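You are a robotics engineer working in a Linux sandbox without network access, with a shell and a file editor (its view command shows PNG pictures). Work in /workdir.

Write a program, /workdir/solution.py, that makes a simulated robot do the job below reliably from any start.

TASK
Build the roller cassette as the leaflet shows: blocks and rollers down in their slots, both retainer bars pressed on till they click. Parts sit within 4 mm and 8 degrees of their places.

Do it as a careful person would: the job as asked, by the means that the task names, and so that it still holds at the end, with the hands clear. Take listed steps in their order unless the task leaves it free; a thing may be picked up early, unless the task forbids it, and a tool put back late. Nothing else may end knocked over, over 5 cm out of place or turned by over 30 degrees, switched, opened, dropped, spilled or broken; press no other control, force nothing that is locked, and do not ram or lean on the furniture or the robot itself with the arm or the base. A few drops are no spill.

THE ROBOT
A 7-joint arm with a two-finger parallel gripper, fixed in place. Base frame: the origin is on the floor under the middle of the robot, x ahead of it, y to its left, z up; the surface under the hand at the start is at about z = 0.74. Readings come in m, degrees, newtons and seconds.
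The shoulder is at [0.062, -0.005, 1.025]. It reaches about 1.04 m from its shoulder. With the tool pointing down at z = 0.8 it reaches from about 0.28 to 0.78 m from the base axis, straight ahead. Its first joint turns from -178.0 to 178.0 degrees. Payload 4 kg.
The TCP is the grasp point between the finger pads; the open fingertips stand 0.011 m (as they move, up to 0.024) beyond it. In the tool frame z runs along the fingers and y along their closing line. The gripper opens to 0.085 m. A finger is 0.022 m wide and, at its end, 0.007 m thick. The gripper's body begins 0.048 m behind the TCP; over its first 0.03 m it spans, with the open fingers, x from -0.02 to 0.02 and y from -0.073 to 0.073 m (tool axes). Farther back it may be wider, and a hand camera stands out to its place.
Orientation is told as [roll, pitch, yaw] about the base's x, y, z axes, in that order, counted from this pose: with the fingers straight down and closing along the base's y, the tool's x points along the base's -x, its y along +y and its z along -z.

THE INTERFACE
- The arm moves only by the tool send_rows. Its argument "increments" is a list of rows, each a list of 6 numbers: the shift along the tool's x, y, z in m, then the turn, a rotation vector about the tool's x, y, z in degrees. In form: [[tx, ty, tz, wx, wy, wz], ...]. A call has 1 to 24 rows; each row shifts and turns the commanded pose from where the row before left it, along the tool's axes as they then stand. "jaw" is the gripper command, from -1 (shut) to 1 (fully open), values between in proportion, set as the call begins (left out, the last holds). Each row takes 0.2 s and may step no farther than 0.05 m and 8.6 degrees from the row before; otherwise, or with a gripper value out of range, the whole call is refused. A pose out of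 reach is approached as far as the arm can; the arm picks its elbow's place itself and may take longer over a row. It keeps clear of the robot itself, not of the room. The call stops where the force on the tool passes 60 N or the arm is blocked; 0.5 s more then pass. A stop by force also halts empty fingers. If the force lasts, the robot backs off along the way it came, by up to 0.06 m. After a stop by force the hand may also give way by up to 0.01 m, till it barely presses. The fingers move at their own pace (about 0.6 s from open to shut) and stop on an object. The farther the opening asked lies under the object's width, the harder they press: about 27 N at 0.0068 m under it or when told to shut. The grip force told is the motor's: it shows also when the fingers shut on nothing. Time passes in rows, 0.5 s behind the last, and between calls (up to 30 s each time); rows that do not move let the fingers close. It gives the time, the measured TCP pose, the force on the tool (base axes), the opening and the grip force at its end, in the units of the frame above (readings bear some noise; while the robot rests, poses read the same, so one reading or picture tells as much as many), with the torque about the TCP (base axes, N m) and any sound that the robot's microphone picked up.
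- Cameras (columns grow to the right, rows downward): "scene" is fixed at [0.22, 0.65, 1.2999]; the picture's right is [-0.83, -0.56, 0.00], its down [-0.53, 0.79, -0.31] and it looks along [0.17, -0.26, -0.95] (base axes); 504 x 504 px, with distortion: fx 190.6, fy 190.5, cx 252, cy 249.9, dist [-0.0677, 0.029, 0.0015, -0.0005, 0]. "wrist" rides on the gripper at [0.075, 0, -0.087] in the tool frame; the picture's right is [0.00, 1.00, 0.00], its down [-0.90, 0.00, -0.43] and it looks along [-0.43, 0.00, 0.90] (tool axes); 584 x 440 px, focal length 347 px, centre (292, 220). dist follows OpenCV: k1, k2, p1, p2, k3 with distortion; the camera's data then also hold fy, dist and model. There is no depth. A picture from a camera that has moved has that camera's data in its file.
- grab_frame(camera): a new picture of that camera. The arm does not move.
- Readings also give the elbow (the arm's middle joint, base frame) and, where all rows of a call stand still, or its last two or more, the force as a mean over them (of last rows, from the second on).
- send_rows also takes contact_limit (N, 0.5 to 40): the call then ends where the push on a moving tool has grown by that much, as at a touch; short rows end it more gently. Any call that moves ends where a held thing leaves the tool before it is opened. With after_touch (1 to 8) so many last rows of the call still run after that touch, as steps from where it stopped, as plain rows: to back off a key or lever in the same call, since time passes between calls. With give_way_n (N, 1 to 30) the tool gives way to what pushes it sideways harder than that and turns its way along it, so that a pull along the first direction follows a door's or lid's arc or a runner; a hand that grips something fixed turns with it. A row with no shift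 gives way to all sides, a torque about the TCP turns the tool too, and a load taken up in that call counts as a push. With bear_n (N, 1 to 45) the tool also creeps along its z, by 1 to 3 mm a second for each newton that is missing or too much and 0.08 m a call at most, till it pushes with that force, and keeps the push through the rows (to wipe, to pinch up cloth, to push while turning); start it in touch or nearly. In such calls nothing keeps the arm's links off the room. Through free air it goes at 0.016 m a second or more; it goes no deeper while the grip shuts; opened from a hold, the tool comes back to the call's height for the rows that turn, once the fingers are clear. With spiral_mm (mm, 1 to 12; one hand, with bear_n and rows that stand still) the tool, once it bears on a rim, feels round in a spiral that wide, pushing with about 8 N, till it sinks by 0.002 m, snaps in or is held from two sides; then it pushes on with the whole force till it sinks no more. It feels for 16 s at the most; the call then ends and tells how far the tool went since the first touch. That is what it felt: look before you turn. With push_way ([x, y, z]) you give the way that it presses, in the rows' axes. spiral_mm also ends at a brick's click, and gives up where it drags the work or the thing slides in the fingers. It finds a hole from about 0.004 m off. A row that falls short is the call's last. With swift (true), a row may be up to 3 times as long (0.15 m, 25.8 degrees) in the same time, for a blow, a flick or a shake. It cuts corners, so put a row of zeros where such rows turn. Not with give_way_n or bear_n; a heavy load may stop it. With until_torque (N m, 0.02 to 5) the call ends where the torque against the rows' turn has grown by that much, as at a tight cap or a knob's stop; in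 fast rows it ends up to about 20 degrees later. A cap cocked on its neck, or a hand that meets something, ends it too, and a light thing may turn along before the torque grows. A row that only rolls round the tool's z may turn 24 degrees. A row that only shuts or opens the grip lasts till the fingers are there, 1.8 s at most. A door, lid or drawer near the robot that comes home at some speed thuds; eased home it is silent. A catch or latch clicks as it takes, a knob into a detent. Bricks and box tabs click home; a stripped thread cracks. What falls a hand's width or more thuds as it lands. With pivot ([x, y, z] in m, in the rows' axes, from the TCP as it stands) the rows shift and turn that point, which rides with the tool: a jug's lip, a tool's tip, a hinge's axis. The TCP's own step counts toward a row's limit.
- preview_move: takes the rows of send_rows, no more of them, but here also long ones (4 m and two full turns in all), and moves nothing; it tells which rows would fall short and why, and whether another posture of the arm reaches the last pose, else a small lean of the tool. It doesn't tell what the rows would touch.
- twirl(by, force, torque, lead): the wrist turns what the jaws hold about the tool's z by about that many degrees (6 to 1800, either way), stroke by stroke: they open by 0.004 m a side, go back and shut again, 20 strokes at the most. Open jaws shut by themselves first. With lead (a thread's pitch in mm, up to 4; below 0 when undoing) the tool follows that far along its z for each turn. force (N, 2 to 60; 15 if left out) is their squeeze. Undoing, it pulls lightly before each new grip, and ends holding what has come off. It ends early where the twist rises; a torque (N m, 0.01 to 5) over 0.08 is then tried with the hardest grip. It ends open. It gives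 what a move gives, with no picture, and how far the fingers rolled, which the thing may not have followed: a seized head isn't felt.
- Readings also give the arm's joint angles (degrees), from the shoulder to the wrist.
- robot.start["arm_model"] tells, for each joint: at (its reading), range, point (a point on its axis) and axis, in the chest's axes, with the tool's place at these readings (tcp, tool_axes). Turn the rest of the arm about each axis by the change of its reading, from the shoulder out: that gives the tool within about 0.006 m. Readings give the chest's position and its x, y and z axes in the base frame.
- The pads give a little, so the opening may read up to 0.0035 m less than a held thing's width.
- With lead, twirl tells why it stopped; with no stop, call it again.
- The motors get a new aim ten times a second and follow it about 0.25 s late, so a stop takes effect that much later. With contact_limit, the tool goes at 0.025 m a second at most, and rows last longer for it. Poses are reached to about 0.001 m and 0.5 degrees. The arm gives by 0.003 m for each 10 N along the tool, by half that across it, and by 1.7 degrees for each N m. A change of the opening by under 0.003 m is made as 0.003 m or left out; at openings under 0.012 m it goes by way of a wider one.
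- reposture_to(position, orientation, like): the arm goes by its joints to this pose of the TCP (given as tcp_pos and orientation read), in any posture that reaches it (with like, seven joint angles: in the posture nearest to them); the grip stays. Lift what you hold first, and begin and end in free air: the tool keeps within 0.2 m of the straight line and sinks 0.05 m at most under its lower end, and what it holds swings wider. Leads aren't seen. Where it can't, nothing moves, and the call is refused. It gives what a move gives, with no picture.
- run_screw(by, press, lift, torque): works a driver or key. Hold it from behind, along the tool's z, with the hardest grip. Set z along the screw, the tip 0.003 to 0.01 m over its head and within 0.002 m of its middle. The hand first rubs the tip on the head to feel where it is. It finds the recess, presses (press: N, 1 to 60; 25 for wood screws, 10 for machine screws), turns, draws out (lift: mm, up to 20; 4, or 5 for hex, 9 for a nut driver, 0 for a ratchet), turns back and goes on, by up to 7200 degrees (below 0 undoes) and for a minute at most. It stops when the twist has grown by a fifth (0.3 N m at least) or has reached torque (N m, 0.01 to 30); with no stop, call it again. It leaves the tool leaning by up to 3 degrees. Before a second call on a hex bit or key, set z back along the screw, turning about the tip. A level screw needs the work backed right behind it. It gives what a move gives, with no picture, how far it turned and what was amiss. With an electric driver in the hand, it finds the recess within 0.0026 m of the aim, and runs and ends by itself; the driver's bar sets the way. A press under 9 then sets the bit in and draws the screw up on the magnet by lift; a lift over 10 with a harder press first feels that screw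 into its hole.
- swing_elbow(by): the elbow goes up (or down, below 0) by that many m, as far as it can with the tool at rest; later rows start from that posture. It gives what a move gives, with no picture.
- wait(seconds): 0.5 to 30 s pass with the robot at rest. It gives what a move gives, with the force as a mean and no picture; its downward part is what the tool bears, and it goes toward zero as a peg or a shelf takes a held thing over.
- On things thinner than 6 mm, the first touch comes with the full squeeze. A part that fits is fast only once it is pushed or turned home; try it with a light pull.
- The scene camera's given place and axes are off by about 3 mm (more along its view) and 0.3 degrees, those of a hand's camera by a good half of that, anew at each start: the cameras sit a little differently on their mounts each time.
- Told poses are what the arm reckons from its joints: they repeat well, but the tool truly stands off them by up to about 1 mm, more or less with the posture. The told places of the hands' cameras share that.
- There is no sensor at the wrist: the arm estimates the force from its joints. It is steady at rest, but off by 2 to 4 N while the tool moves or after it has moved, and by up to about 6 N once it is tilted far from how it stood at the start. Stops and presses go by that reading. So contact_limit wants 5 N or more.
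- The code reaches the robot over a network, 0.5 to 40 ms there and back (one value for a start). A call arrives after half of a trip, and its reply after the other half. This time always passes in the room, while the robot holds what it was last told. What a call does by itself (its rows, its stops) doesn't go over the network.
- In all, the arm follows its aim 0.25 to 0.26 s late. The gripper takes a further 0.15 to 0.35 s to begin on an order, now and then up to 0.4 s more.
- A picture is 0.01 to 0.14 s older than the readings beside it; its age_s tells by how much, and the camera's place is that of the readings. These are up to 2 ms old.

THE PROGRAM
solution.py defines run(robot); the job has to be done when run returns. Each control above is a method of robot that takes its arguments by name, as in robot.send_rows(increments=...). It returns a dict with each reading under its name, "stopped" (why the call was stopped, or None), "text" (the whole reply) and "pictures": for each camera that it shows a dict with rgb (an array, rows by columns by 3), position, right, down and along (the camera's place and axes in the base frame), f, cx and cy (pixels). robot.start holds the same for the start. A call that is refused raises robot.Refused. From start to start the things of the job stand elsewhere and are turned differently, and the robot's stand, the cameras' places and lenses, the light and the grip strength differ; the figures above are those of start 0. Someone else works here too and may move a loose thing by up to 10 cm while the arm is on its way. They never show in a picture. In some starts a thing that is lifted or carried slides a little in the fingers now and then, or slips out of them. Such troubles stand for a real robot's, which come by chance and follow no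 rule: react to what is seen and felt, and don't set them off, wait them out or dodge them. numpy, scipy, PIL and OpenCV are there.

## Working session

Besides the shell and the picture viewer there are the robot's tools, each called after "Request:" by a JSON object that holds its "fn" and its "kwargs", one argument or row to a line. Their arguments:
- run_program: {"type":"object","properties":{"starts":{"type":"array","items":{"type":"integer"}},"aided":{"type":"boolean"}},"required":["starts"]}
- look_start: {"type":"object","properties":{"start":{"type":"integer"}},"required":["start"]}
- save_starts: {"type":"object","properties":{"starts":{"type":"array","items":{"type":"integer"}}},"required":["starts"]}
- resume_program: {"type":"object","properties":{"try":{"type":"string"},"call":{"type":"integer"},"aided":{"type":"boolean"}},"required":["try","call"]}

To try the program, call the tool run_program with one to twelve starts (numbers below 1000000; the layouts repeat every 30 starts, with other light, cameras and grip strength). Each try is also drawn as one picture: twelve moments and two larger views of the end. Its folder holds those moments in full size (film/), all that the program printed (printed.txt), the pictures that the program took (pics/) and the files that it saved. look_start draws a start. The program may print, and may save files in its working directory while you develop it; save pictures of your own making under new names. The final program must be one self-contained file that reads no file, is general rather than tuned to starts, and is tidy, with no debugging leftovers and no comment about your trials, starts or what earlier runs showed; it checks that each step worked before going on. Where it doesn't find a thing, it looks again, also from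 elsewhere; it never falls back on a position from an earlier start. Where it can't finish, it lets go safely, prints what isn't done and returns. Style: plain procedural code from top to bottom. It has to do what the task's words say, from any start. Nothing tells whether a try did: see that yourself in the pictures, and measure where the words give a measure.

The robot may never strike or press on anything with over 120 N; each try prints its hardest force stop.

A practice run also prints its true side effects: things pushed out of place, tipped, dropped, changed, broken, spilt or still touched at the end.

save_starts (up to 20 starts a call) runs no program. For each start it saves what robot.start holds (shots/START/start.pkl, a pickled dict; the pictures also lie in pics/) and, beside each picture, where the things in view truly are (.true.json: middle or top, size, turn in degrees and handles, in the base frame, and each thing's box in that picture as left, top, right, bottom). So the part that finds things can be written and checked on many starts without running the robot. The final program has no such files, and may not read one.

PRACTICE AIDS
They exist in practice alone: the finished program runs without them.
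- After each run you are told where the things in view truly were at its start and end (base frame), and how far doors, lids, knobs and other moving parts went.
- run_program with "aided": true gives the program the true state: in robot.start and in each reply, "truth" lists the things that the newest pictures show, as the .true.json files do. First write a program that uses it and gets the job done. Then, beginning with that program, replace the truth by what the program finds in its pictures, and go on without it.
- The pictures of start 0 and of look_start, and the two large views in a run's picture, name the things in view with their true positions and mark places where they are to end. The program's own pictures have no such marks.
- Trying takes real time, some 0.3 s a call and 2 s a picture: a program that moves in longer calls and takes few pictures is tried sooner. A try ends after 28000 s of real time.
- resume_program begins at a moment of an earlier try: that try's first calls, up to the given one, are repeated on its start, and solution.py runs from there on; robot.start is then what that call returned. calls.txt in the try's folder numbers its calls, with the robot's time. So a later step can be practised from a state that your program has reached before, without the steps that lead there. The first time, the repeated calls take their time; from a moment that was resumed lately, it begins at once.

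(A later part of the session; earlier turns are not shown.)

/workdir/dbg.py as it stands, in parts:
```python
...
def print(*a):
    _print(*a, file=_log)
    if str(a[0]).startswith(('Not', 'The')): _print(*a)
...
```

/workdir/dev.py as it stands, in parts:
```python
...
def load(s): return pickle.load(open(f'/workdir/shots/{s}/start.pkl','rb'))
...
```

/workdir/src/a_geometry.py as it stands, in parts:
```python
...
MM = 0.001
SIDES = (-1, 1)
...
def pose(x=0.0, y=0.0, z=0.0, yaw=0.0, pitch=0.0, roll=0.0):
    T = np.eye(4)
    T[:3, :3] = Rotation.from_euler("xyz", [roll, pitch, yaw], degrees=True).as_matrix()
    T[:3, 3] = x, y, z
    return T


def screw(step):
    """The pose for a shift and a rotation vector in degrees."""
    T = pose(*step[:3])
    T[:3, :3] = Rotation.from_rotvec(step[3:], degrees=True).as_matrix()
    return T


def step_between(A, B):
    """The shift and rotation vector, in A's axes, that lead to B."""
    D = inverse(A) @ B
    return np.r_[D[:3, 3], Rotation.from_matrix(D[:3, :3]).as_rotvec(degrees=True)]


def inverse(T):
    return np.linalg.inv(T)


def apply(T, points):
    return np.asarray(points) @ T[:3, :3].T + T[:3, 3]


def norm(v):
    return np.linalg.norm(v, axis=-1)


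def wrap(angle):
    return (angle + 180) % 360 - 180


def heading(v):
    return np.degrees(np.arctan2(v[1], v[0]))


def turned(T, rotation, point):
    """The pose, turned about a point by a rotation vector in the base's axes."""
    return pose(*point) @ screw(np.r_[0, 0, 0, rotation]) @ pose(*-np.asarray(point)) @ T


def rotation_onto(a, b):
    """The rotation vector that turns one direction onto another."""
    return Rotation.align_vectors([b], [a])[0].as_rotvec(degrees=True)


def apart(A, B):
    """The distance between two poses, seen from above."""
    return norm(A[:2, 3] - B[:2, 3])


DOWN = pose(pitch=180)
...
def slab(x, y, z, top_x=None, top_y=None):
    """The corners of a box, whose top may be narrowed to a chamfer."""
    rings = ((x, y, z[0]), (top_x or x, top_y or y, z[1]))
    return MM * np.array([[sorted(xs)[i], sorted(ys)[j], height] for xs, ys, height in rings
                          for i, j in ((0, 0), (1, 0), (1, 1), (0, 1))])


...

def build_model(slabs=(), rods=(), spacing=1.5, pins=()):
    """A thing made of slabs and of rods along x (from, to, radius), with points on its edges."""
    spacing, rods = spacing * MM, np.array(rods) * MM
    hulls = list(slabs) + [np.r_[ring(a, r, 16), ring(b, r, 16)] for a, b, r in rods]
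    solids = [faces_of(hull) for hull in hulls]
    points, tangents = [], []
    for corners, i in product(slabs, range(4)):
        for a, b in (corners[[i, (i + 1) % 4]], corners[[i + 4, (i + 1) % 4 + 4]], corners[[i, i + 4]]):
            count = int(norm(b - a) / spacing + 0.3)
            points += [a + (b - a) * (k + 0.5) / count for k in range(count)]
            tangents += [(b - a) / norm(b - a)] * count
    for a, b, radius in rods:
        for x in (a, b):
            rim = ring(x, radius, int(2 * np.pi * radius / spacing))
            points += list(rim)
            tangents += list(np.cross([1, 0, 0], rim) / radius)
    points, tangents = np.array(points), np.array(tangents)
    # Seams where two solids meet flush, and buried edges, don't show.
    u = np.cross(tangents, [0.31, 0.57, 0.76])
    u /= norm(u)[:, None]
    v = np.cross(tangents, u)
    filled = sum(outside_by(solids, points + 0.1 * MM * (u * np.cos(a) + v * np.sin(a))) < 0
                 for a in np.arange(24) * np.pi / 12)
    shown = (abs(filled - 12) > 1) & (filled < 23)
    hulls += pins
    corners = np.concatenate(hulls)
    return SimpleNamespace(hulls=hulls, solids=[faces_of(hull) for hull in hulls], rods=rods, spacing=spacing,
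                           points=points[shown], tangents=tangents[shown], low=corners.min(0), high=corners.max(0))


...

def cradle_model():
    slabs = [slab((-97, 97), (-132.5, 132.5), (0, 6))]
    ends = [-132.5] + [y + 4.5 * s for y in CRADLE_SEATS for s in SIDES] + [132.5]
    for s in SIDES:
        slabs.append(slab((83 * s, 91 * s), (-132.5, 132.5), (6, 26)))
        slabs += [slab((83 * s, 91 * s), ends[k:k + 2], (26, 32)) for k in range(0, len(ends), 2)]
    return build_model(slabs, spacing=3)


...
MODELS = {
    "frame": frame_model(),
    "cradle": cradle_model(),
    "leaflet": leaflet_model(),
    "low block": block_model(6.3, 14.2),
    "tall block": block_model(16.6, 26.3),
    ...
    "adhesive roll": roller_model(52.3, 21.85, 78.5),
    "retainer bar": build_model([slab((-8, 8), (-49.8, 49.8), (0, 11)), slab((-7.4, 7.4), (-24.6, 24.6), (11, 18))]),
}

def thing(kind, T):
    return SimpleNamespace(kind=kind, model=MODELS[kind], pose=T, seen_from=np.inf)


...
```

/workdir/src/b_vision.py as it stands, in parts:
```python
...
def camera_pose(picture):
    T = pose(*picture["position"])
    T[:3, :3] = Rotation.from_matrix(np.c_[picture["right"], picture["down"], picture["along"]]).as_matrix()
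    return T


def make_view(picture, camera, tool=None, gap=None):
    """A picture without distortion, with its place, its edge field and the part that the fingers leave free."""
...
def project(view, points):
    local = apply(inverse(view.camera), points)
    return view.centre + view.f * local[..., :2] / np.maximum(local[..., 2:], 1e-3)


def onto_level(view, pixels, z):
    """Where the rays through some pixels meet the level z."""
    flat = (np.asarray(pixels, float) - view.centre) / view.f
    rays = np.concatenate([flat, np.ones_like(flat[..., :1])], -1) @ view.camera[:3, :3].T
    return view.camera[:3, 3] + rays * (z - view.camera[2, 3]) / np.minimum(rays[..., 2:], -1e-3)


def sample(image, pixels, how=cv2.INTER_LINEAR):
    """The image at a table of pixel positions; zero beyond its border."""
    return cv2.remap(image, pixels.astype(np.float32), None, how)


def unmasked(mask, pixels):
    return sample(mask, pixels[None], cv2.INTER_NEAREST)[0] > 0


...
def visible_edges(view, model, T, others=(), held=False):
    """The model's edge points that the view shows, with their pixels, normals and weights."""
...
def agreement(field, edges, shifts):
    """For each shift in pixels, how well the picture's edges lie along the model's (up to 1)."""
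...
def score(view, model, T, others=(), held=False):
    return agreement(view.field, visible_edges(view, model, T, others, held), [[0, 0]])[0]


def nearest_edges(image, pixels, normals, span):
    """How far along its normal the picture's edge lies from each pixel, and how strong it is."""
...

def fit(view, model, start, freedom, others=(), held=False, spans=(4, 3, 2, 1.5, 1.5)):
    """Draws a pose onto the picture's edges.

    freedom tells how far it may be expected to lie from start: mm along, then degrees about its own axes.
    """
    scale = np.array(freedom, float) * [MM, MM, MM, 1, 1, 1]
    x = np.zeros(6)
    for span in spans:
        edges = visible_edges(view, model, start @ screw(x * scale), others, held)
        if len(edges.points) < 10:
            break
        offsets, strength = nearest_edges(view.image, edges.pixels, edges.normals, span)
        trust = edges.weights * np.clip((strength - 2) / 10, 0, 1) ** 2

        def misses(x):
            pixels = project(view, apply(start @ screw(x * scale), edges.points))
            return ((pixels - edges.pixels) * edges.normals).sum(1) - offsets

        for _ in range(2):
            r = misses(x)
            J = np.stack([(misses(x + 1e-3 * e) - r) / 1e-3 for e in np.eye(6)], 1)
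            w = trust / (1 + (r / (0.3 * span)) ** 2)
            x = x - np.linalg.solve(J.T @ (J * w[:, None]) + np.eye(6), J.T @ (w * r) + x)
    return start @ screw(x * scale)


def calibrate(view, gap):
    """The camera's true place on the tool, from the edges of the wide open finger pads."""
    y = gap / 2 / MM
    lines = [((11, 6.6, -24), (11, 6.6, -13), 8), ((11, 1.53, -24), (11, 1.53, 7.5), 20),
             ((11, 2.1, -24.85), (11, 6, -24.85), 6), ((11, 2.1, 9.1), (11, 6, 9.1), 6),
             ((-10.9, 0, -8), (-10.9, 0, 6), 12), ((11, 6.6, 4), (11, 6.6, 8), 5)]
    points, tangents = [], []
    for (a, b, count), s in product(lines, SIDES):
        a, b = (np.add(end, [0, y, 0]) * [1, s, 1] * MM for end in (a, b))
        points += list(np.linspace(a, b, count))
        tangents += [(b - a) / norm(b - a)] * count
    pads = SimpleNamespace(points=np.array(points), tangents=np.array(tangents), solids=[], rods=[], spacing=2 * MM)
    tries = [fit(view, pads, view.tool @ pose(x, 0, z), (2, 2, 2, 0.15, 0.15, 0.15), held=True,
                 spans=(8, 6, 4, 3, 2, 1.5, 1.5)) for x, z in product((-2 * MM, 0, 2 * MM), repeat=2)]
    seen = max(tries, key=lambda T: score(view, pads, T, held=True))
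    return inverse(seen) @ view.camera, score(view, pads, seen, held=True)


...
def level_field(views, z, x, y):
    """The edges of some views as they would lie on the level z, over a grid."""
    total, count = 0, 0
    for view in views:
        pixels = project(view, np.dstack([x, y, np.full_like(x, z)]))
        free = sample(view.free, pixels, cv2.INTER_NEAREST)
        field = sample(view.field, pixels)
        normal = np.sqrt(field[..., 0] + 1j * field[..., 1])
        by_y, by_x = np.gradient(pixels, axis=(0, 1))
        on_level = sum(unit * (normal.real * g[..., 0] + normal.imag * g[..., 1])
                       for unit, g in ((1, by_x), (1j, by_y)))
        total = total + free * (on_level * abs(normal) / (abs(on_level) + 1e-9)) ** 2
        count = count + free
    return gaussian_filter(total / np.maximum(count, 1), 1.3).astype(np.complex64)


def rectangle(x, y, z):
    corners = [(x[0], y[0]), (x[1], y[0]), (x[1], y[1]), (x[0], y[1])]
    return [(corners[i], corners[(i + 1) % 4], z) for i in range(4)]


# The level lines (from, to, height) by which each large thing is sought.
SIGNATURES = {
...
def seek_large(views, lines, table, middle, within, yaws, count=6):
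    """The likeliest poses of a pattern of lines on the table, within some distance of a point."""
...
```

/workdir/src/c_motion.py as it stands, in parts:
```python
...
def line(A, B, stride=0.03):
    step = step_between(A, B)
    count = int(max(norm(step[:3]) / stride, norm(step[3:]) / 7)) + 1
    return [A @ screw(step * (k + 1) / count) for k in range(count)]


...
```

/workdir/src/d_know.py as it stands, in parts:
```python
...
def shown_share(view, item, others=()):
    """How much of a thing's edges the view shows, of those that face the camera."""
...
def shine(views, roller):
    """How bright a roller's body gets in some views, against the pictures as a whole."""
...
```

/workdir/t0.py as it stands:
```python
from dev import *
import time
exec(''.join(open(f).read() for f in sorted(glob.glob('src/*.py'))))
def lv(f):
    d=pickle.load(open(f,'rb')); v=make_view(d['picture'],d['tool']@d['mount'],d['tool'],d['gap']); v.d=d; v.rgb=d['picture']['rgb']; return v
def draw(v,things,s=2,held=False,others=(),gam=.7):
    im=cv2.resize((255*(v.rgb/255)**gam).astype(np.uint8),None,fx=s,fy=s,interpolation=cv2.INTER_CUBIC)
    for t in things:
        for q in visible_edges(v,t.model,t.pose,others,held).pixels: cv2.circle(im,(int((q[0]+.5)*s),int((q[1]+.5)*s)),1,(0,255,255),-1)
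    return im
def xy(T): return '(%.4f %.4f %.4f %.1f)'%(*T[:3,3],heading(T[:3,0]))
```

```bash
cd /workdir; cp -r src src_v1; python - <<'E'
import re
def sub(f,a,b,n=1):
    s=open(f).read(); assert a in s,(f,a); open(f,'w').write(s.replace(a,b) if n==0 else s.replace(a,b,n))
A='src/a_geometry.py'; B='src/b_vision.py'
sub(A,'''def build_model(slabs=(), rods=(), spacing=1.5, pins=()):
    """A thing made of slabs and of rods along x (from, to, radius), with points on its edges."""''',
'''def build_model(slabs=(), rods=(), spacing=1.5, pins=(), most=1000):
    """A thing made of slabs and of rods along x (from, to, radius), with at most so many points on each edge."""''')
sub(A,"count = int(norm(b - a) / spacing + 0.3)","count = min(int(norm(b - a) / spacing + 0.3), most)")
sub(A,'''    "retainer bar": build_model([slab((-8, 8), (-49.8, 49.8), (0, 11)), slab((-7.4, 7.4), (-24.6, 24.6), (11, 18))]),
}''','''    "retainer bar": bar_model(),
}''')
sub(A,'''def cradle_model():''','''def bar_model():
    base, rib = slab((-8, 8), (-49.8, 49.8), (0, 11)), slab((-7.4, 7.4), (-24.6, 24.6), (11, 18))
    return build_model([base, rib], spacing=1.2, most=16)


def cradle_model():''')
sub(A,"return SimpleNamespace(kind=kind, model=MODELS[kind], pose=T, seen_from=np.inf)",
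 "return SimpleNamespace(kind=kind, model=MODELS[kind], pose=T, seen_from=np.inf, first_eye=None, sure=True)")
s=open(B).read()
i,j=s.index('def fit(view'),s.index('def calibrate')
s=s[:i]+'''def edge_marks(view, model, T, others, held, span):
    """The model's edge points in a view, with how far off the picture's edge lies and how far that is trusted."""
    marks = visible_edges(view, model, T, others, held)
    marks.view, marks.offsets, marks.trust = view, np.zeros(len(marks.points)), np.zeros(len(marks.points))
    if len(marks.points) >= 10:
        marks.offsets, strength = nearest_edges(view.image, marks.pixels, marks.normals, span)
        marks.trust = marks.weights * np.clip((strength - 2) / 10, 0, 1) ** 2
    return marks


def misses(marked, T):
    return np.concatenate([((project(m.view, apply(T, m.points)) - m.pixels) * m.normals).sum(1) - m.offsets
                           for m in marked])


def fit(views, model, start, freedom, others=(), held=False, spans=(4, 3, 2, 1.5, 1.5)):
    """Draws a pose onto the edges in some views.

    freedom tells how far it may be expected to lie from start: mm along, then degrees about its own axes.
    """
    scale = np.array(freedom, float) * [MM, MM, MM, 1, 1, 1]
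    x = np.zeros(6)
    for span in spans:
        marked = [edge_marks(view, model, start @ screw(x * scale), others, held, span) for view in views]
        trust = np.concatenate([marks.trust for marks in marked])
        for _ in range(2):
            r = misses(marked, start @ screw(x * scale))
            J = np.stack([(misses(marked, start @ screw((x + 1e-3 * e) * scale)) - r) / 1e-3 for e in np.eye(6)], 1)
            w = trust / (1 + (r / (0.3 * span)) ** 2)
            x = x - np.linalg.solve(J.T @ (J * w[:, None]) + np.eye(6), J.T @ (w * r) + x)
    return start @ screw(x * scale)


'''+s[j:]
s=s.replace("fit(view, pads,","fit([view], pads,")
s=s.replace('''def unmasked(mask, pixels):
    return sample(mask, pixels[None], cv2.INTER_NEAREST)[0] > 0''','''def unmasked(mask, pixels):
    return sample(mask, pixels[None], cv2.INTER_NEAREST)[0] > 0''')
s=s.replace('''# The level lines (from, to, height) by which each large thing is sought.''','''def roller_lines(kind, z):
    (_, half, thick), (_, end, thin) = MODELS[kind].rods[:2] / MM
    shafts = [((half * s, thin * q), (end * s, thin * q), z) for s, q in product(SIDES, SIDES)]
    return rectangle((-half, half), (-thick, thick), z) + shafts


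# The level lines (from, to, height) by which each large thing is sought.''')
open(B,'w').write(s)
E
cat > src/b_vision2.py <<'E'


# ---------------------------------------------------------------- finding the loose parts

ON_TABLE = (10, 10, 0.5, 0.1, 0.1, 15)

# The ways a part can lie (pitch, roll), each with the turn after which it repeats.
RESTS = {
    "block": [(0, 0, 180), (0, 180, 180), (90, 0, 360), (0, 90, 360)],
    "bar": [(0, 0, 180), (0, 180, 180), (90, 0, 360)],
}
SHADES = {"low block": "pale", "tall block": "red", "retainer bar": "dark"}


def family(kind):
    return "block" if "block" in kind else "bar" if "bar" in kind else "roller"


def middle_of(part):
    return apply(part.pose, (part.model.low + part.model.high) / 2)


def corners_of(part):
    return apply(part.pose, list(product(*zip(part.model.low, part.model.high))))


def top_axis(T):
    """The direction of the pose's own axis that points most nearly upward."""
    return max(np.r_[T[:3, :3].T, -T[:3, :3].T], key=lambda axis: axis[2])


def unrolled(T):
    """A roller's pose, rolled about its axis till its y is level."""
    return pose(*T[:3, 3], heading(T[:3, 0]), -np.degrees(np.arcsin(T[2, 0])))


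def resting(model, pitch, roll):
    """The model's pose when it lies that way on a level, with its middle above the origin."""
    T = pose(pitch=pitch, roll=roll)
    corners = apply(T, list(product(*zip(model.low, model.high))))
    return pose(*-corners.mean(0)[:2], -corners[:, 2].min()) @ T


def upright_freedom(T, freedom):
    """A freedom told in level axes, in the axes of a part that lies on any of its sides."""
    along = np.eye(3)[abs(T[:3, :3]).argmax(0)] if abs(T[2, :3]).max() < 0.99 else abs(T[:3, :3].T)
    return np.r_[along @ freedom[:3], along @ freedom[3:]]


def silhouette(view, things):
    mask = np.zeros(view.free.shape, np.uint8)
    for item in things:
        for hull in item.model.hulls:
            corners = apply(item.pose, hull)
            if apply(inverse(view.camera), corners)[:, 2].min() > 0.005:
                outline = project(view, corners).clip(-9000, 9000).round().astype(np.int32)
                cv2.fillConvexPoly(mask, cv2.convexHull(outline), 1)
    return cv2.dilate(mask, np.ones((5, 5), np.uint8))


def unexplained(view, known):
    """The view without the edges that the known things account for."""
    claimed = np.zeros(view.field.shape, np.float32)
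    for item in known:
        edges = visible_edges(view, item.model, item.pose, [other for other in known if other is not item])
        reach = 0.6 * item.model.spacing * view.f / norm(view.camera[:3, 3] - item.pose[:3, 3])
        for pixel, (nx, ny) in zip(edges.pixels, edges.normals):
            a, b = ((pixel + s * reach * np.array([-ny, nx])).round().astype(int).tolist() for s in SIDES)
            cv2.line(claimed, a, b, (nx * nx - ny * ny, 2 * nx * ny), 4)
    kept = (claimed * view.field).sum(2) < 0.7 * norm(view.field)
    return SimpleNamespace(**{**vars(view), "field": view.field * kept[..., None]})


def blobs(view, table, known):
    """Patches that are paler, redder or darker than the ground round them, with their places and sizes."""
    bare = (view.free > 0) & (silhouette(view, known) == 0)
    if bare.mean() < 0.02:
        return []
    filled = np.where(bare[..., None], view.image, np.median(view.image[bare], axis=0))
    small = cv2.resize(filled, None, fx=0.25, fy=0.25, interpolation=cv2.INTER_AREA).astype(np.uint8)
    window = 2 * int(0.011 * view.f / (view.camera[2, 3] - table)) + 1
    ground = cv2.resize(cv2.medianBlur(small, max(window, 5)), view.free.shape[::-1])
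    red, green, _ = np.moveaxis((view.image + 8) / (ground + 8.0), 2, 0)
    reddish = (green < 0.62 * red) & (red > 0.7)
    found = []
    for shade, mask in (("pale", green > 1.17), ("red", reddish), ("dark", (red < 0.66) & ~reddish)):
        span = 2 * int(window / 5) + 1 if shade == "pale" else 3
        mask = cv2.morphologyEx((mask & bare).astype(np.uint8), cv2.MORPH_CLOSE, np.ones((span, span), np.uint8))
        for contour in cv2.findContours(mask, cv2.RETR_EXTERNAL, cv2.CHAIN_APPROX_SIMPLE)[0]:
            outline = onto_level(view, cv2.convexHull(contour)[:, 0], table + 0.013)[:, :2] / MM
            middle, sides, _ = cv2.minAreaRect(outline.astype(np.float32))
            found.append(SimpleNamespace(shade=shade, spot=np.array(middle) * MM, width=min(sides), length=max(sides)))
    return [blob for blob in found
            if 0.28 < norm(blob.spot) < 0.98 and norm(blob.spot - view.camera[:2, 3]) < view.camera[2, 3] - table]


def blob_fits(blob, kind, slack=1.0):
    """Tells whether a patch has the shade and the size of this kind of part."""
    widths, lengths = ((10, 40), (80, 125)) if family(kind) == "bar" else ((12, 42), (18, 62))
    return (blob.shade == SHADES[kind] and widths[0] / slack < blob.width < widths[1] * slack
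            and lengths[0] / slack < blob.length < lengths[1] * slack)


def evidence(view, part, others, held=False):
    """Counts the part's edges that the picture shows against those that it lacks."""
    edges = visible_edges(view, part.model, part.pose, others, held)
    return (agreement(view.field, edges, [[0, 0]])[0] - 0.3) * edges.weights.sum()


def match(view, kind, starts, within, freedom, others, held=False, count=4):
    """The part that best explains the picture, sought from some poses and up to some mm beside them."""
    model = MODELS[kind]
    per_mm = view.f * MM / norm(view.camera[:3, 3] - starts[0][:3, 3])
    soft = cv2.GaussianBlur(view.field, (0, 0), max(0.7, 0.4 * per_mm))
    steps = np.arange(-within, within + 0.1, max(0.8, 1 / per_mm)) * per_mm
    shifts, tries = np.array(list(product(steps, steps))), []
    for T in starts:
        edges = visible_edges(view, model, T, others if held else (), held)
        votes = agreement(soft, edges, shifts)
        middle = middle_of(thing(kind, T))
        moved = onto_level(view, project(view, middle) + shifts[votes.argmax()], middle[2]) - middle
        tries.append((votes.max() * np.sqrt(edges.weights.sum()), pose(*moved) @ T))
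    spans = [max(1.5, k * per_mm) for k in (1.5, 1.2, 0.8, 0.5, 0.5)]
    options = [thing(kind, fit([view], model, T, freedom, others, held, spans))
               for _, T in sorted(tries, key=lambda entry: -entry[0])[:count]]
    for option in options:
        option.quality = score(view, model, option.pose, others, held)
        option.evidence = evidence(view, option, others, held)
    return max(options, key=lambda option: option.quality if held else option.evidence)


def match_lying(view, part, yaws, others, within=8):
    """Seeks a part near where it is thought to lie, at these turns about the upright."""
    starts = [turned(part.pose, [0, 0, yaw], middle_of(part)) for yaw in yaws]
    return match(view, part.kind, starts, within, upright_freedom(part.pose, ON_TABLE), others)


def match_rest(view, kind, place, rest, others, within=8):
    """Seeks a block or bar that rests in a certain way near a place, at any turn."""
    pitch, roll, period = rest
    part = thing(kind, pose(*place) @ resting(MODELS[kind], pitch, roll))
    return match_lying(view, part, range(0, period, 4 if family(kind) == "bar" else 10), others, within)


def standing_parts(view, table, known):
    """The blocks and bars that a view shows upright on the table, apart from the known things."""
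    found = [match_rest(view, kind, (*blob.spot, table), RESTS[family(kind)][0], known)
             for blob, kind in product(blobs(view, table, known), SHADES) if blob_fits(blob, kind)]
    return [part for part in found if part.quality > 0.42]


def hints(view, kind, table, known):
    """What might be a part of this kind, lying anyhow; from one view its height is only a guess."""
    if family(kind) == "roller":
        found = []
        for z in (MODELS[kind].high[2], MODELS[kind].high[2] + 0.035):
            middle = onto_level(view, view.centre, table)
            for T in seek_large([view], roller_lines(kind, z / MM), table, middle, 0.33, np.arange(0, 180, 2), 3):
                found.append(match_lying(view, thing(kind, pose(z=z) @ T), (0, -2, 2), ()))
        return found
    masked = [item for item in known if item.kind != "frame"]
    return [match_rest(view, kind, (*blob.spot, table), rest, (), 14)
            for blob, rest in product(blobs(view, table, masked), RESTS[family(kind)]) if blob_fits(blob, kind, 1.6)]


def triangulate(view, other, part, table, known):
    """Moves a part along one view's line of sight, and tilts it, till the other view agrees."""
    middle = middle_of(part)
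    sight = (view.camera[:3, 3] - middle) / (view.camera[2, 3] - middle[2])
    across = np.cross(sight, part.pose[:3, np.argmax(part.model.high - part.model.low)])
    tilts = [0] if family(part.kind) == "block" else np.arange(-21, 22, 3)
    rises = np.arange(table - corners_of(part)[:, 2].min() - 0.002, table + 0.105 - middle[2], 0.002)
    soft = cv2.GaussianBlur(other.field, (0, 0), 1.5)
    tries = []
    for tilt, rise in product(tilts, rises):
        T = pose(*sight * rise) @ turned(part.pose, tilt * across / norm(across), middle)
        edges = visible_edges(other, part.model, T)
        tries.append((agreement(soft, edges, [[0, 0]])[0] * np.sqrt(edges.weights.sum()), T))
    freedom = (5, 5, 5, 0.01 if family(part.kind) == "roller" else 8, 8, 8)
    return [thing(part.kind, fit([view, other], part.model, T, freedom, known, spans=(6, 5, 4, 3, 2, 1.5, 1.5)))
            for _, T in sorted(tries, key=lambda entry: -entry[0])[:3]]


def fallen_parts(views, kind, table, known):
    """The parts of this kind that two views agree on, apart from the known things, the surest first."""
    views = [unexplained(view, known) for view in views]
    found = []
    for view, other in (views, views[::-1]):
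        for hint in sorted(hints(view, kind, table, known), key=lambda hint: -hint.evidence)[:8]:
            found += triangulate(view, other, hint, table, known)
    for part in found:
        part.quality = min(score(view, part.model, part.pose, known) for view in views)
        part.evidence = sum(evidence(view, part, known) for view in views)
    return sorted((part for part in found if part.quality > 0.3), key=lambda part: -part.evidence)
E
python - <<'E'
def sub(f,a,b):
    s=open(f).read(); assert a in s,(f,a); open(f,'w').write(s.replace(a,b,1))
sub('/workdir/src/b_vision2.py','''    along = np.eye(3)[abs(T[:3, :3]).argmax(0)] if abs(T[2, :3]).max() < 0.99 else abs(T[:3, :3].T)
    return np.r_[along @ freedom[:3], along @ freedom[3:]]''','''    upright = abs(T[2, :3]).argmax() == np.arange(3)
    return np.r_[np.where(upright, freedom[2], freedom[0]), np.where(upright, freedom[5], freedom[3])]''')
E
```

```text
(no output)
```

```bash
cd /workdir; cat > src/c_motion.py <<'E'


# ---------------------------------------------------------------- moving

UPPER_ARM, FOREARM, WRIST = 0.4207, 0.3143, 0.3095
ARM_REACH = 0.729
CARRY_HEIGHT = 0.155


class Unfinished(Exception):
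    """The job can't be carried on."""


class Dropped(Exception):
    """The part has left the fingers."""


def tool_pose(reading):
    roll, pitch, yaw = reading["orientation"]
    return pose(*reading["tcp_pos"], yaw, pitch, roll) @ DOWN


def bearing(job, T):
    """The direction of a pose from the shoulder."""
    return heading(T[:3, 3] - job.shoulder)


def radius(job, T):
    return norm(T[:2, 3] - job.shoulder[:2])


def stretch(job, T):
    """The distance from shoulder to wrist that a tool pose asks for."""
    return norm(apply(T, [0, 0, -WRIST]) - job.shoulder)


def wrist_angles(job, T):
    """Roughly the last three joints' angles for a tool pose, with the elbow up; the first two without sign."""
    reach = apply(T, [0, 0, -WRIST]) - job.shoulder
    side, length = unit(np.cross([0, 0, 1], reach)), norm(reach)
    droop = np.arccos(min(1, (FOREARM ** 2 + length ** 2 - UPPER_ARM ** 2) / (2 * FOREARM * length)))
    forearm = Rotation.from_rotvec(droop * side).apply(reach)
    hinge = np.cross(forearm, T[:3, 2])
    return (angle_between(hinge, side), angle_between(forearm, T[:3, 2]),
            heading([-hinge @ T[:3, 1], hinge @ T[:3, 0]]))


def twist(job, T):
    return wrist_angles(job, T)[2]


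def drawn_in(job, T, distance):
    """The pose, shifted toward the robot by some distance."""
    return pose(*(job.shoulder[:2] - T[:2, 3]) * max(distance, 0) / radius(job, T)) @ T


def within_reach(job, T):
    while stretch(job, T) > ARM_REACH and radius(job, T) > 0.3:
        T = drawn_in(job, T, max(stretch(job, T) - ARM_REACH, MM))
    return T


def raised(job, T):
    """The pose, lifted to a height that clears the frame."""
    return within_reach(job, pose(z=max(0, job.table + CARRY_HEIGHT - T[2, 3])) @ T)


def leaned(job, T):
    """The pose, leaned toward the robot about the fingertips as far as is needed to reach it."""
    axis = unit(np.cross(T[:3, 3] - job.shoulder, [0, 0, 1]))
    for _ in range(100):
        if stretch(job, T) <= ARM_REACH:
            break
        T = turned(T, 0.2 * axis, apply(T, [0, 0, 0.02]))
    return T


def straightened(T):
    """The tool pose, set upright if it leans steeply."""
    steep = angle_between(T[:3, 2], [0, 0, -1]) > 32
    return turned(T, rotation_onto(T[:3, 2], [0, 0, -1]), T[:3, 3]) if steep else T


def station(job, direction, distance, height, facing):
    """A tool pose above the table, with the camera standing that far round from straight outward."""
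    return pose(*job.shoulder[:2], job.table, direction) @ pose(distance, 0, height, facing) @ DOWN


def send(job, batch, **options):
    """Sends the tool through up to 24 poses, one to a row. Tells whether it got through."""
    rows = [step_between(A, B).round(6).tolist() for A, B in zip([job.aim] + batch, batch)]
    job.reading = job.robot.send_rows(increments=rows, **options)
    job.tool = tool_pose(job.reading)
    job.clicked |= any(word in str(job.reading.get("heard")) for word in ("snap", "click"))
    miss = step_between(batch[-1], job.tool)
    if job.reading["stopped"] or norm(miss[:3]) > 0.02 or norm(miss[3:]) > 4:
        job.aim = job.tool
        return False
    # In free air the tool stands where it was sent, under load it gives way.
    loaded = norm(job.reading["contact_force"]) > 5
    job.aim = batch[-1] if loaded else batch[-1] @ screw(miss * [1, 1, 1, 0.4, 0.4, 0.4])
    return True


def follow(job, poses, **options):
    """Sends the tool through poses and watches over the grip. Tells whether it got through."""
    for first in range(0, len(poses), 24):
        arrived = send(job, poses[first:first + 24], **options)
        if job.held and not grip_fits(job, job.held.width):
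            raise Dropped
        if not arrived:
            job.bumps += any(words in str(job.reading["stopped"]) for words in ("its limit", "blocked"))
            if job.bumps > 1:
                job.bumps = 0
                raise Unfinished("the hand ran into something that was not seen")
            return False
    return True


def grip_fits(job, width):
    return -0.005 < job.reading["finger_gap"] - width < 0.003


def line(A, B, stride=0.03):
    step = step_between(A, B)
    count = int(max(norm(step[:3]) / stride, norm(step[3:]) / 7)) + 1
    return [A @ screw(step * (k + 1) / count) for k in range(count)]


def arc(job, A, B):
    """Poses round the robot from A to B, turning the way that the last joint allows."""
    joint = job.reading["joint angles"][6]
    turn = twist(job, B) - joint - wrap(twist(job, A) - joint)
    swing = wrap(bearing(job, B) - bearing(job, A))

    def swung(T, share):
        return turned(turned(T, [0, 0, turn * share], T[:3, 3]), [0, 0, swing * share], job.shoulder)

    rest = step_between(A, swung(B, -1))
    count = int(max((np.radians(abs(swing)) * 0.7 + norm(rest[:3])) / 0.04,
                    (abs(swing + turn) + norm(rest[3:])) / 7, abs(turn) / 8)) + 1
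    return [swung(A @ screw(rest * (k + 1) / count), (k + 1) / count) for k in range(count)]


def move(job, T, stride=0.03, **options):
    return follow(job, line(job.aim, T, stride) + [T], **options)


def lower(job, T, force, **options):
    """Moves in a straight line till it touches. Tells whether it got there untouched."""
    return follow(job, line(job.aim, T, 0.005), contact_limit=force, **options)


def settle(job, T):
    """Goes to a pose in free air and takes up what the joints lag behind."""
    for _ in range(4):
        if not move(job, T, 0.02):
            return False
        miss = step_between(job.tool, T)
        if norm(miss[:3]) < 0.4 * MM and norm(miss[3:]) < 0.35:
            break
    return True


def travel(job, T, **options):
    """Goes to a pose at a height that clears the frame, and keeps in from the leaflet on the way."""
    start, end = raised(job, job.aim), raised(job, T)
    middle = [start, end]
    if apart(start, end) > 0.06 or norm(step_between(start, end)[3:]) > 30:
        middle = [within_reach(job, straightened(drawn_in(job, U, radius(job, U) - 0.58))) for U in middle]
    path = line(job.aim, start) + line(start, middle[0]) + arc(job, *middle) + line(middle[1], end)
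    path = [B for A, B in zip([job.aim] + path, path) if not np.allclose(A, B, atol=1e-4)]
    if follow(job, path + [end], **options) and lower(job, T, 12):
        return move(job, T)
    move(job, raised(job, job.aim))
    return False


def jaw_for(gap):
    return float(np.clip(gap / 0.0428 - 1, -1, 1))


def set_jaw(job, gap):
    """Brings the fingers to an opening, or onto what lies between them."""
    follow(job, [job.aim], jaw=jaw_for(gap))


def look(job):
    picture = job.robot.grab_frame(camera="wrist")["pictures"]["wrist"]
    return make_view(picture, job.tool @ job.mount, job.tool, job.reading["finger_gap"])


def begin(robot):
    """Sets up what is kept through the job, and finds the hand camera's true place."""
    start, picture = robot.start, robot.start["pictures"]["wrist"]
    job = SimpleNamespace(robot=robot, reading=start, tool=tool_pose(start), aim=tool_pose(start), table=0.7385,
                          frame=None, cradle=None, leaflet=None, loose=[], placed=[], ground=[], last_seen={},
                          held=None, clicked=False, bumps=0)
    chest = np.eye(4)
    chest[:3, :3], chest[:3, 3] = np.transpose(start["chest axes"]), start["chest position"]
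    joints = start["arm_model"]["point"]
    job.shoulder = apply(chest, [joints[0][0], joints[0][1], joints[1][2]])
    view = make_view(picture, camera_pose(picture), job.tool, start["finger_gap"])
    job.mount, quality = calibrate(view, start["finger_gap"])
    return job
E
python - <<'E'
def sub(f,a,b):
    s=open(f).read(); assert a in s,(f,a); open(f,'w').write(s.replace(a,b,1))
sub('/workdir/src/a_geometry.py','''def wrap(angle):''','''def unit(v):
    return np.asarray(v) / norm(v)


def angle_between(a, b):
    return np.degrees(np.arctan2(norm(np.cross(a, b)), np.dot(a, b)))


def wrap(angle):''')
sub('/workdir/src/b_vision.py','''sum(unit * (normal.real * g[..., 0] + normal.imag * g[..., 1])
                       for unit, g in''','''sum(axis * (normal.real * g[..., 0] + normal.imag * g[..., 1])
                       for axis, g in''')
sub('/workdir/src/b_vision2.py','''    across = np.cross(sight, part.pose[:3, np.argmax(part.model.high - part.model.low)])''','''    across = unit(np.cross(sight, part.pose[:3, np.argmax(part.model.high - part.model.low)]))''')
sub('/workdir/src/b_vision2.py','tilt * across / norm(across)','tilt * across')
E
cat > t12.py <<'E'
from t0 import *
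for r in sorted(glob.glob('runs/011*'))+sorted(glob.glob('runs/010*')):
    vs=[lv(f'{r}/v{k:03d}.pkl') for k in range(1,6)]
    th=[thing(k,T) for k,T in vs[4].d['things']]
    ro=[t for t in th if family(t.kind)=='roller']
    out=[]
    for f in sorted(glob.glob(r+'/v*.pkl')):
        d=pickle.load(open(f,'rb'))
        if d['tag']=='sits' and len(d['placed']) in (5,11):
            v=lv(f); k,s=d['placed'][-1]; out.append('%s %.2f'%(k[:3],shine([v],thing(k,d['frame']@s))))
    c=[t for t in th if t.kind=='cradle'][0]; fr=th[0]
    print(r[5:],[t.kind[:3]+' %.2f'%shine(vs[:4],t) for t in ro],out,'cradle q',['%.2f/%.2f'%(score(v,c.model,c.pose,ro),shown_share(v,c)) for v in vs[:3]])
E
python t12.py | tr -d "'" | head -20
```

```text
011_start1 [fra 0.87, cra 1.69, lea 1.47, rub 0.15, rub 0.17, met 1.72, met 1.75, adh 2.75] [met 3.09, rub 0.17] cradle q [0.67/0.95, 0.63/0.58, 0.00/0.00]
011_start10 [fra 1.04, cra 2.61, lea 1.43, rub 0.20, rub 0.23, met 2.64, met 2.85, adh 2.95] [met 1.99, rub 0.20] cradle q [0.63/0.75, 0.67/0.71, 0.00/0.00]
011_start11 [fra 0.77, cra 1.06, lea 1.45, rub 0.16, rub 0.16, met 1.56, met 1.37, adh 2.32] [met 1.79, rub 0.20] cradle q [0.67/1.00, 0.43/0.66, 0.00/0.00]
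011_start2 [fra 0.92, cra 1.30, lea 1.57, rub 0.18, rub 0.18, met 1.91, met 2.08, adh 2.47] [met 3.01, rub 0.21] cradle q [0.71/1.00, 0.53/0.68, 0.00/0.00]
011_start3 [fra 0.78, cra 1.60, lea 1.55, rub 0.17, rub 0.19, met 1.89, met 2.13, adh 2.67] [met 1.62, rub 0.14] cradle q [0.72/1.00, 0.54/0.69, 0.00/0.00]
011_start4 [fra 0.91, cra 2.70, lea 1.48, rub 0.19, rub 0.23, met 2.32, met 2.56, adh 3.05] [met 1.81, rub 0.13] cradle q [0.64/0.79, 0.34/0.61, 0.00/0.00]
011_start7 [fra 0.77, cra 1.69, lea 1.49, rub 0.17, rub 0.18, met 1.29, met 1.23, adh 2.56] [met 1.33] cradle q [0.62/0.92, 0.33/0.63, 0.00/0.00]
011_start9 [fra 0.80, cra 1.93, lea 1.56, rub 0.17, rub 0.19, met 1.79, met 2.00, adh 2.22] [met 2.23, rub 0.18] cradle q [0.63/0.84, 0.48/0.67, 0.00/0.00]
010_start0 [fra 0.89, cra 1.64, lea 1.39, rub 0.17, rub 0.19, met 1.58, met 1.95, adh 2.16] [met 1.89, rub 0.18] cradle q [0.69/0.87, 0.43/0.67, 0.00/0.00]
010_start1 [fra 0.87, cra 1.69, lea 1.44, rub 0.14, rub 0.16, met 1.74, met 1.83, adh 2.76] [met 3.09, rub 0.17] cradle q [0.68/0.94, 0.54/0.58, 0.00/0.00]
010_start2 [fra 0.91, cra 1.54, lea 1.53, rub 0.18, rub 0.18, met 1.88, met 2.14, adh 2.47] [] cradle q [0.73/1.00, 0.49/0.69, 0.00/0.00]
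010_start3 [fra 0.78, cra 1.34, lea 1.53, rub 0.17, rub 0.19, met 1.82, met 2.10, adh 2.66] [met 1.69] cradle q [0.73/1.00, 0.58/0.70, 0.00/0.00]
010_start4 [fra 0.91, cra 2.62, lea 1.46, rub 0.18, rub 0.22, met 2.27, met 2.57, adh 3.07] [] cradle q [0.67/0.79, 0.42/0.62, 0.00/0.00]
010_start5 [fra 1.14, cra 2.46, lea 1.42, rub 0.22, rub 0.23, met 1.97, met 2.28, adh 2.65] [met 2.63, rub 0.20] cradle q [0.58/0.80, 0.74/0.66, 0.00/0.00]
010_start6 [fra 0.80, cra 2.03, lea 1.98, rub 0.23, rub 0.27, met 3.31, met 3.36, adh 3.39] [met 4.32, rub 0.31] cradle q [0.57/0.81, 0.62/0.64, 0.00/0.00]
010_start7 [fra 0.77, cra 1.68, lea 1.49, rub 0.16, rub 0.17, met 1.26, met 1.63, adh 2.55] [met 1.25, rub 0.17] cradle q [0.68/0.92, 0.38/0.64, 0.00/0.00]
```

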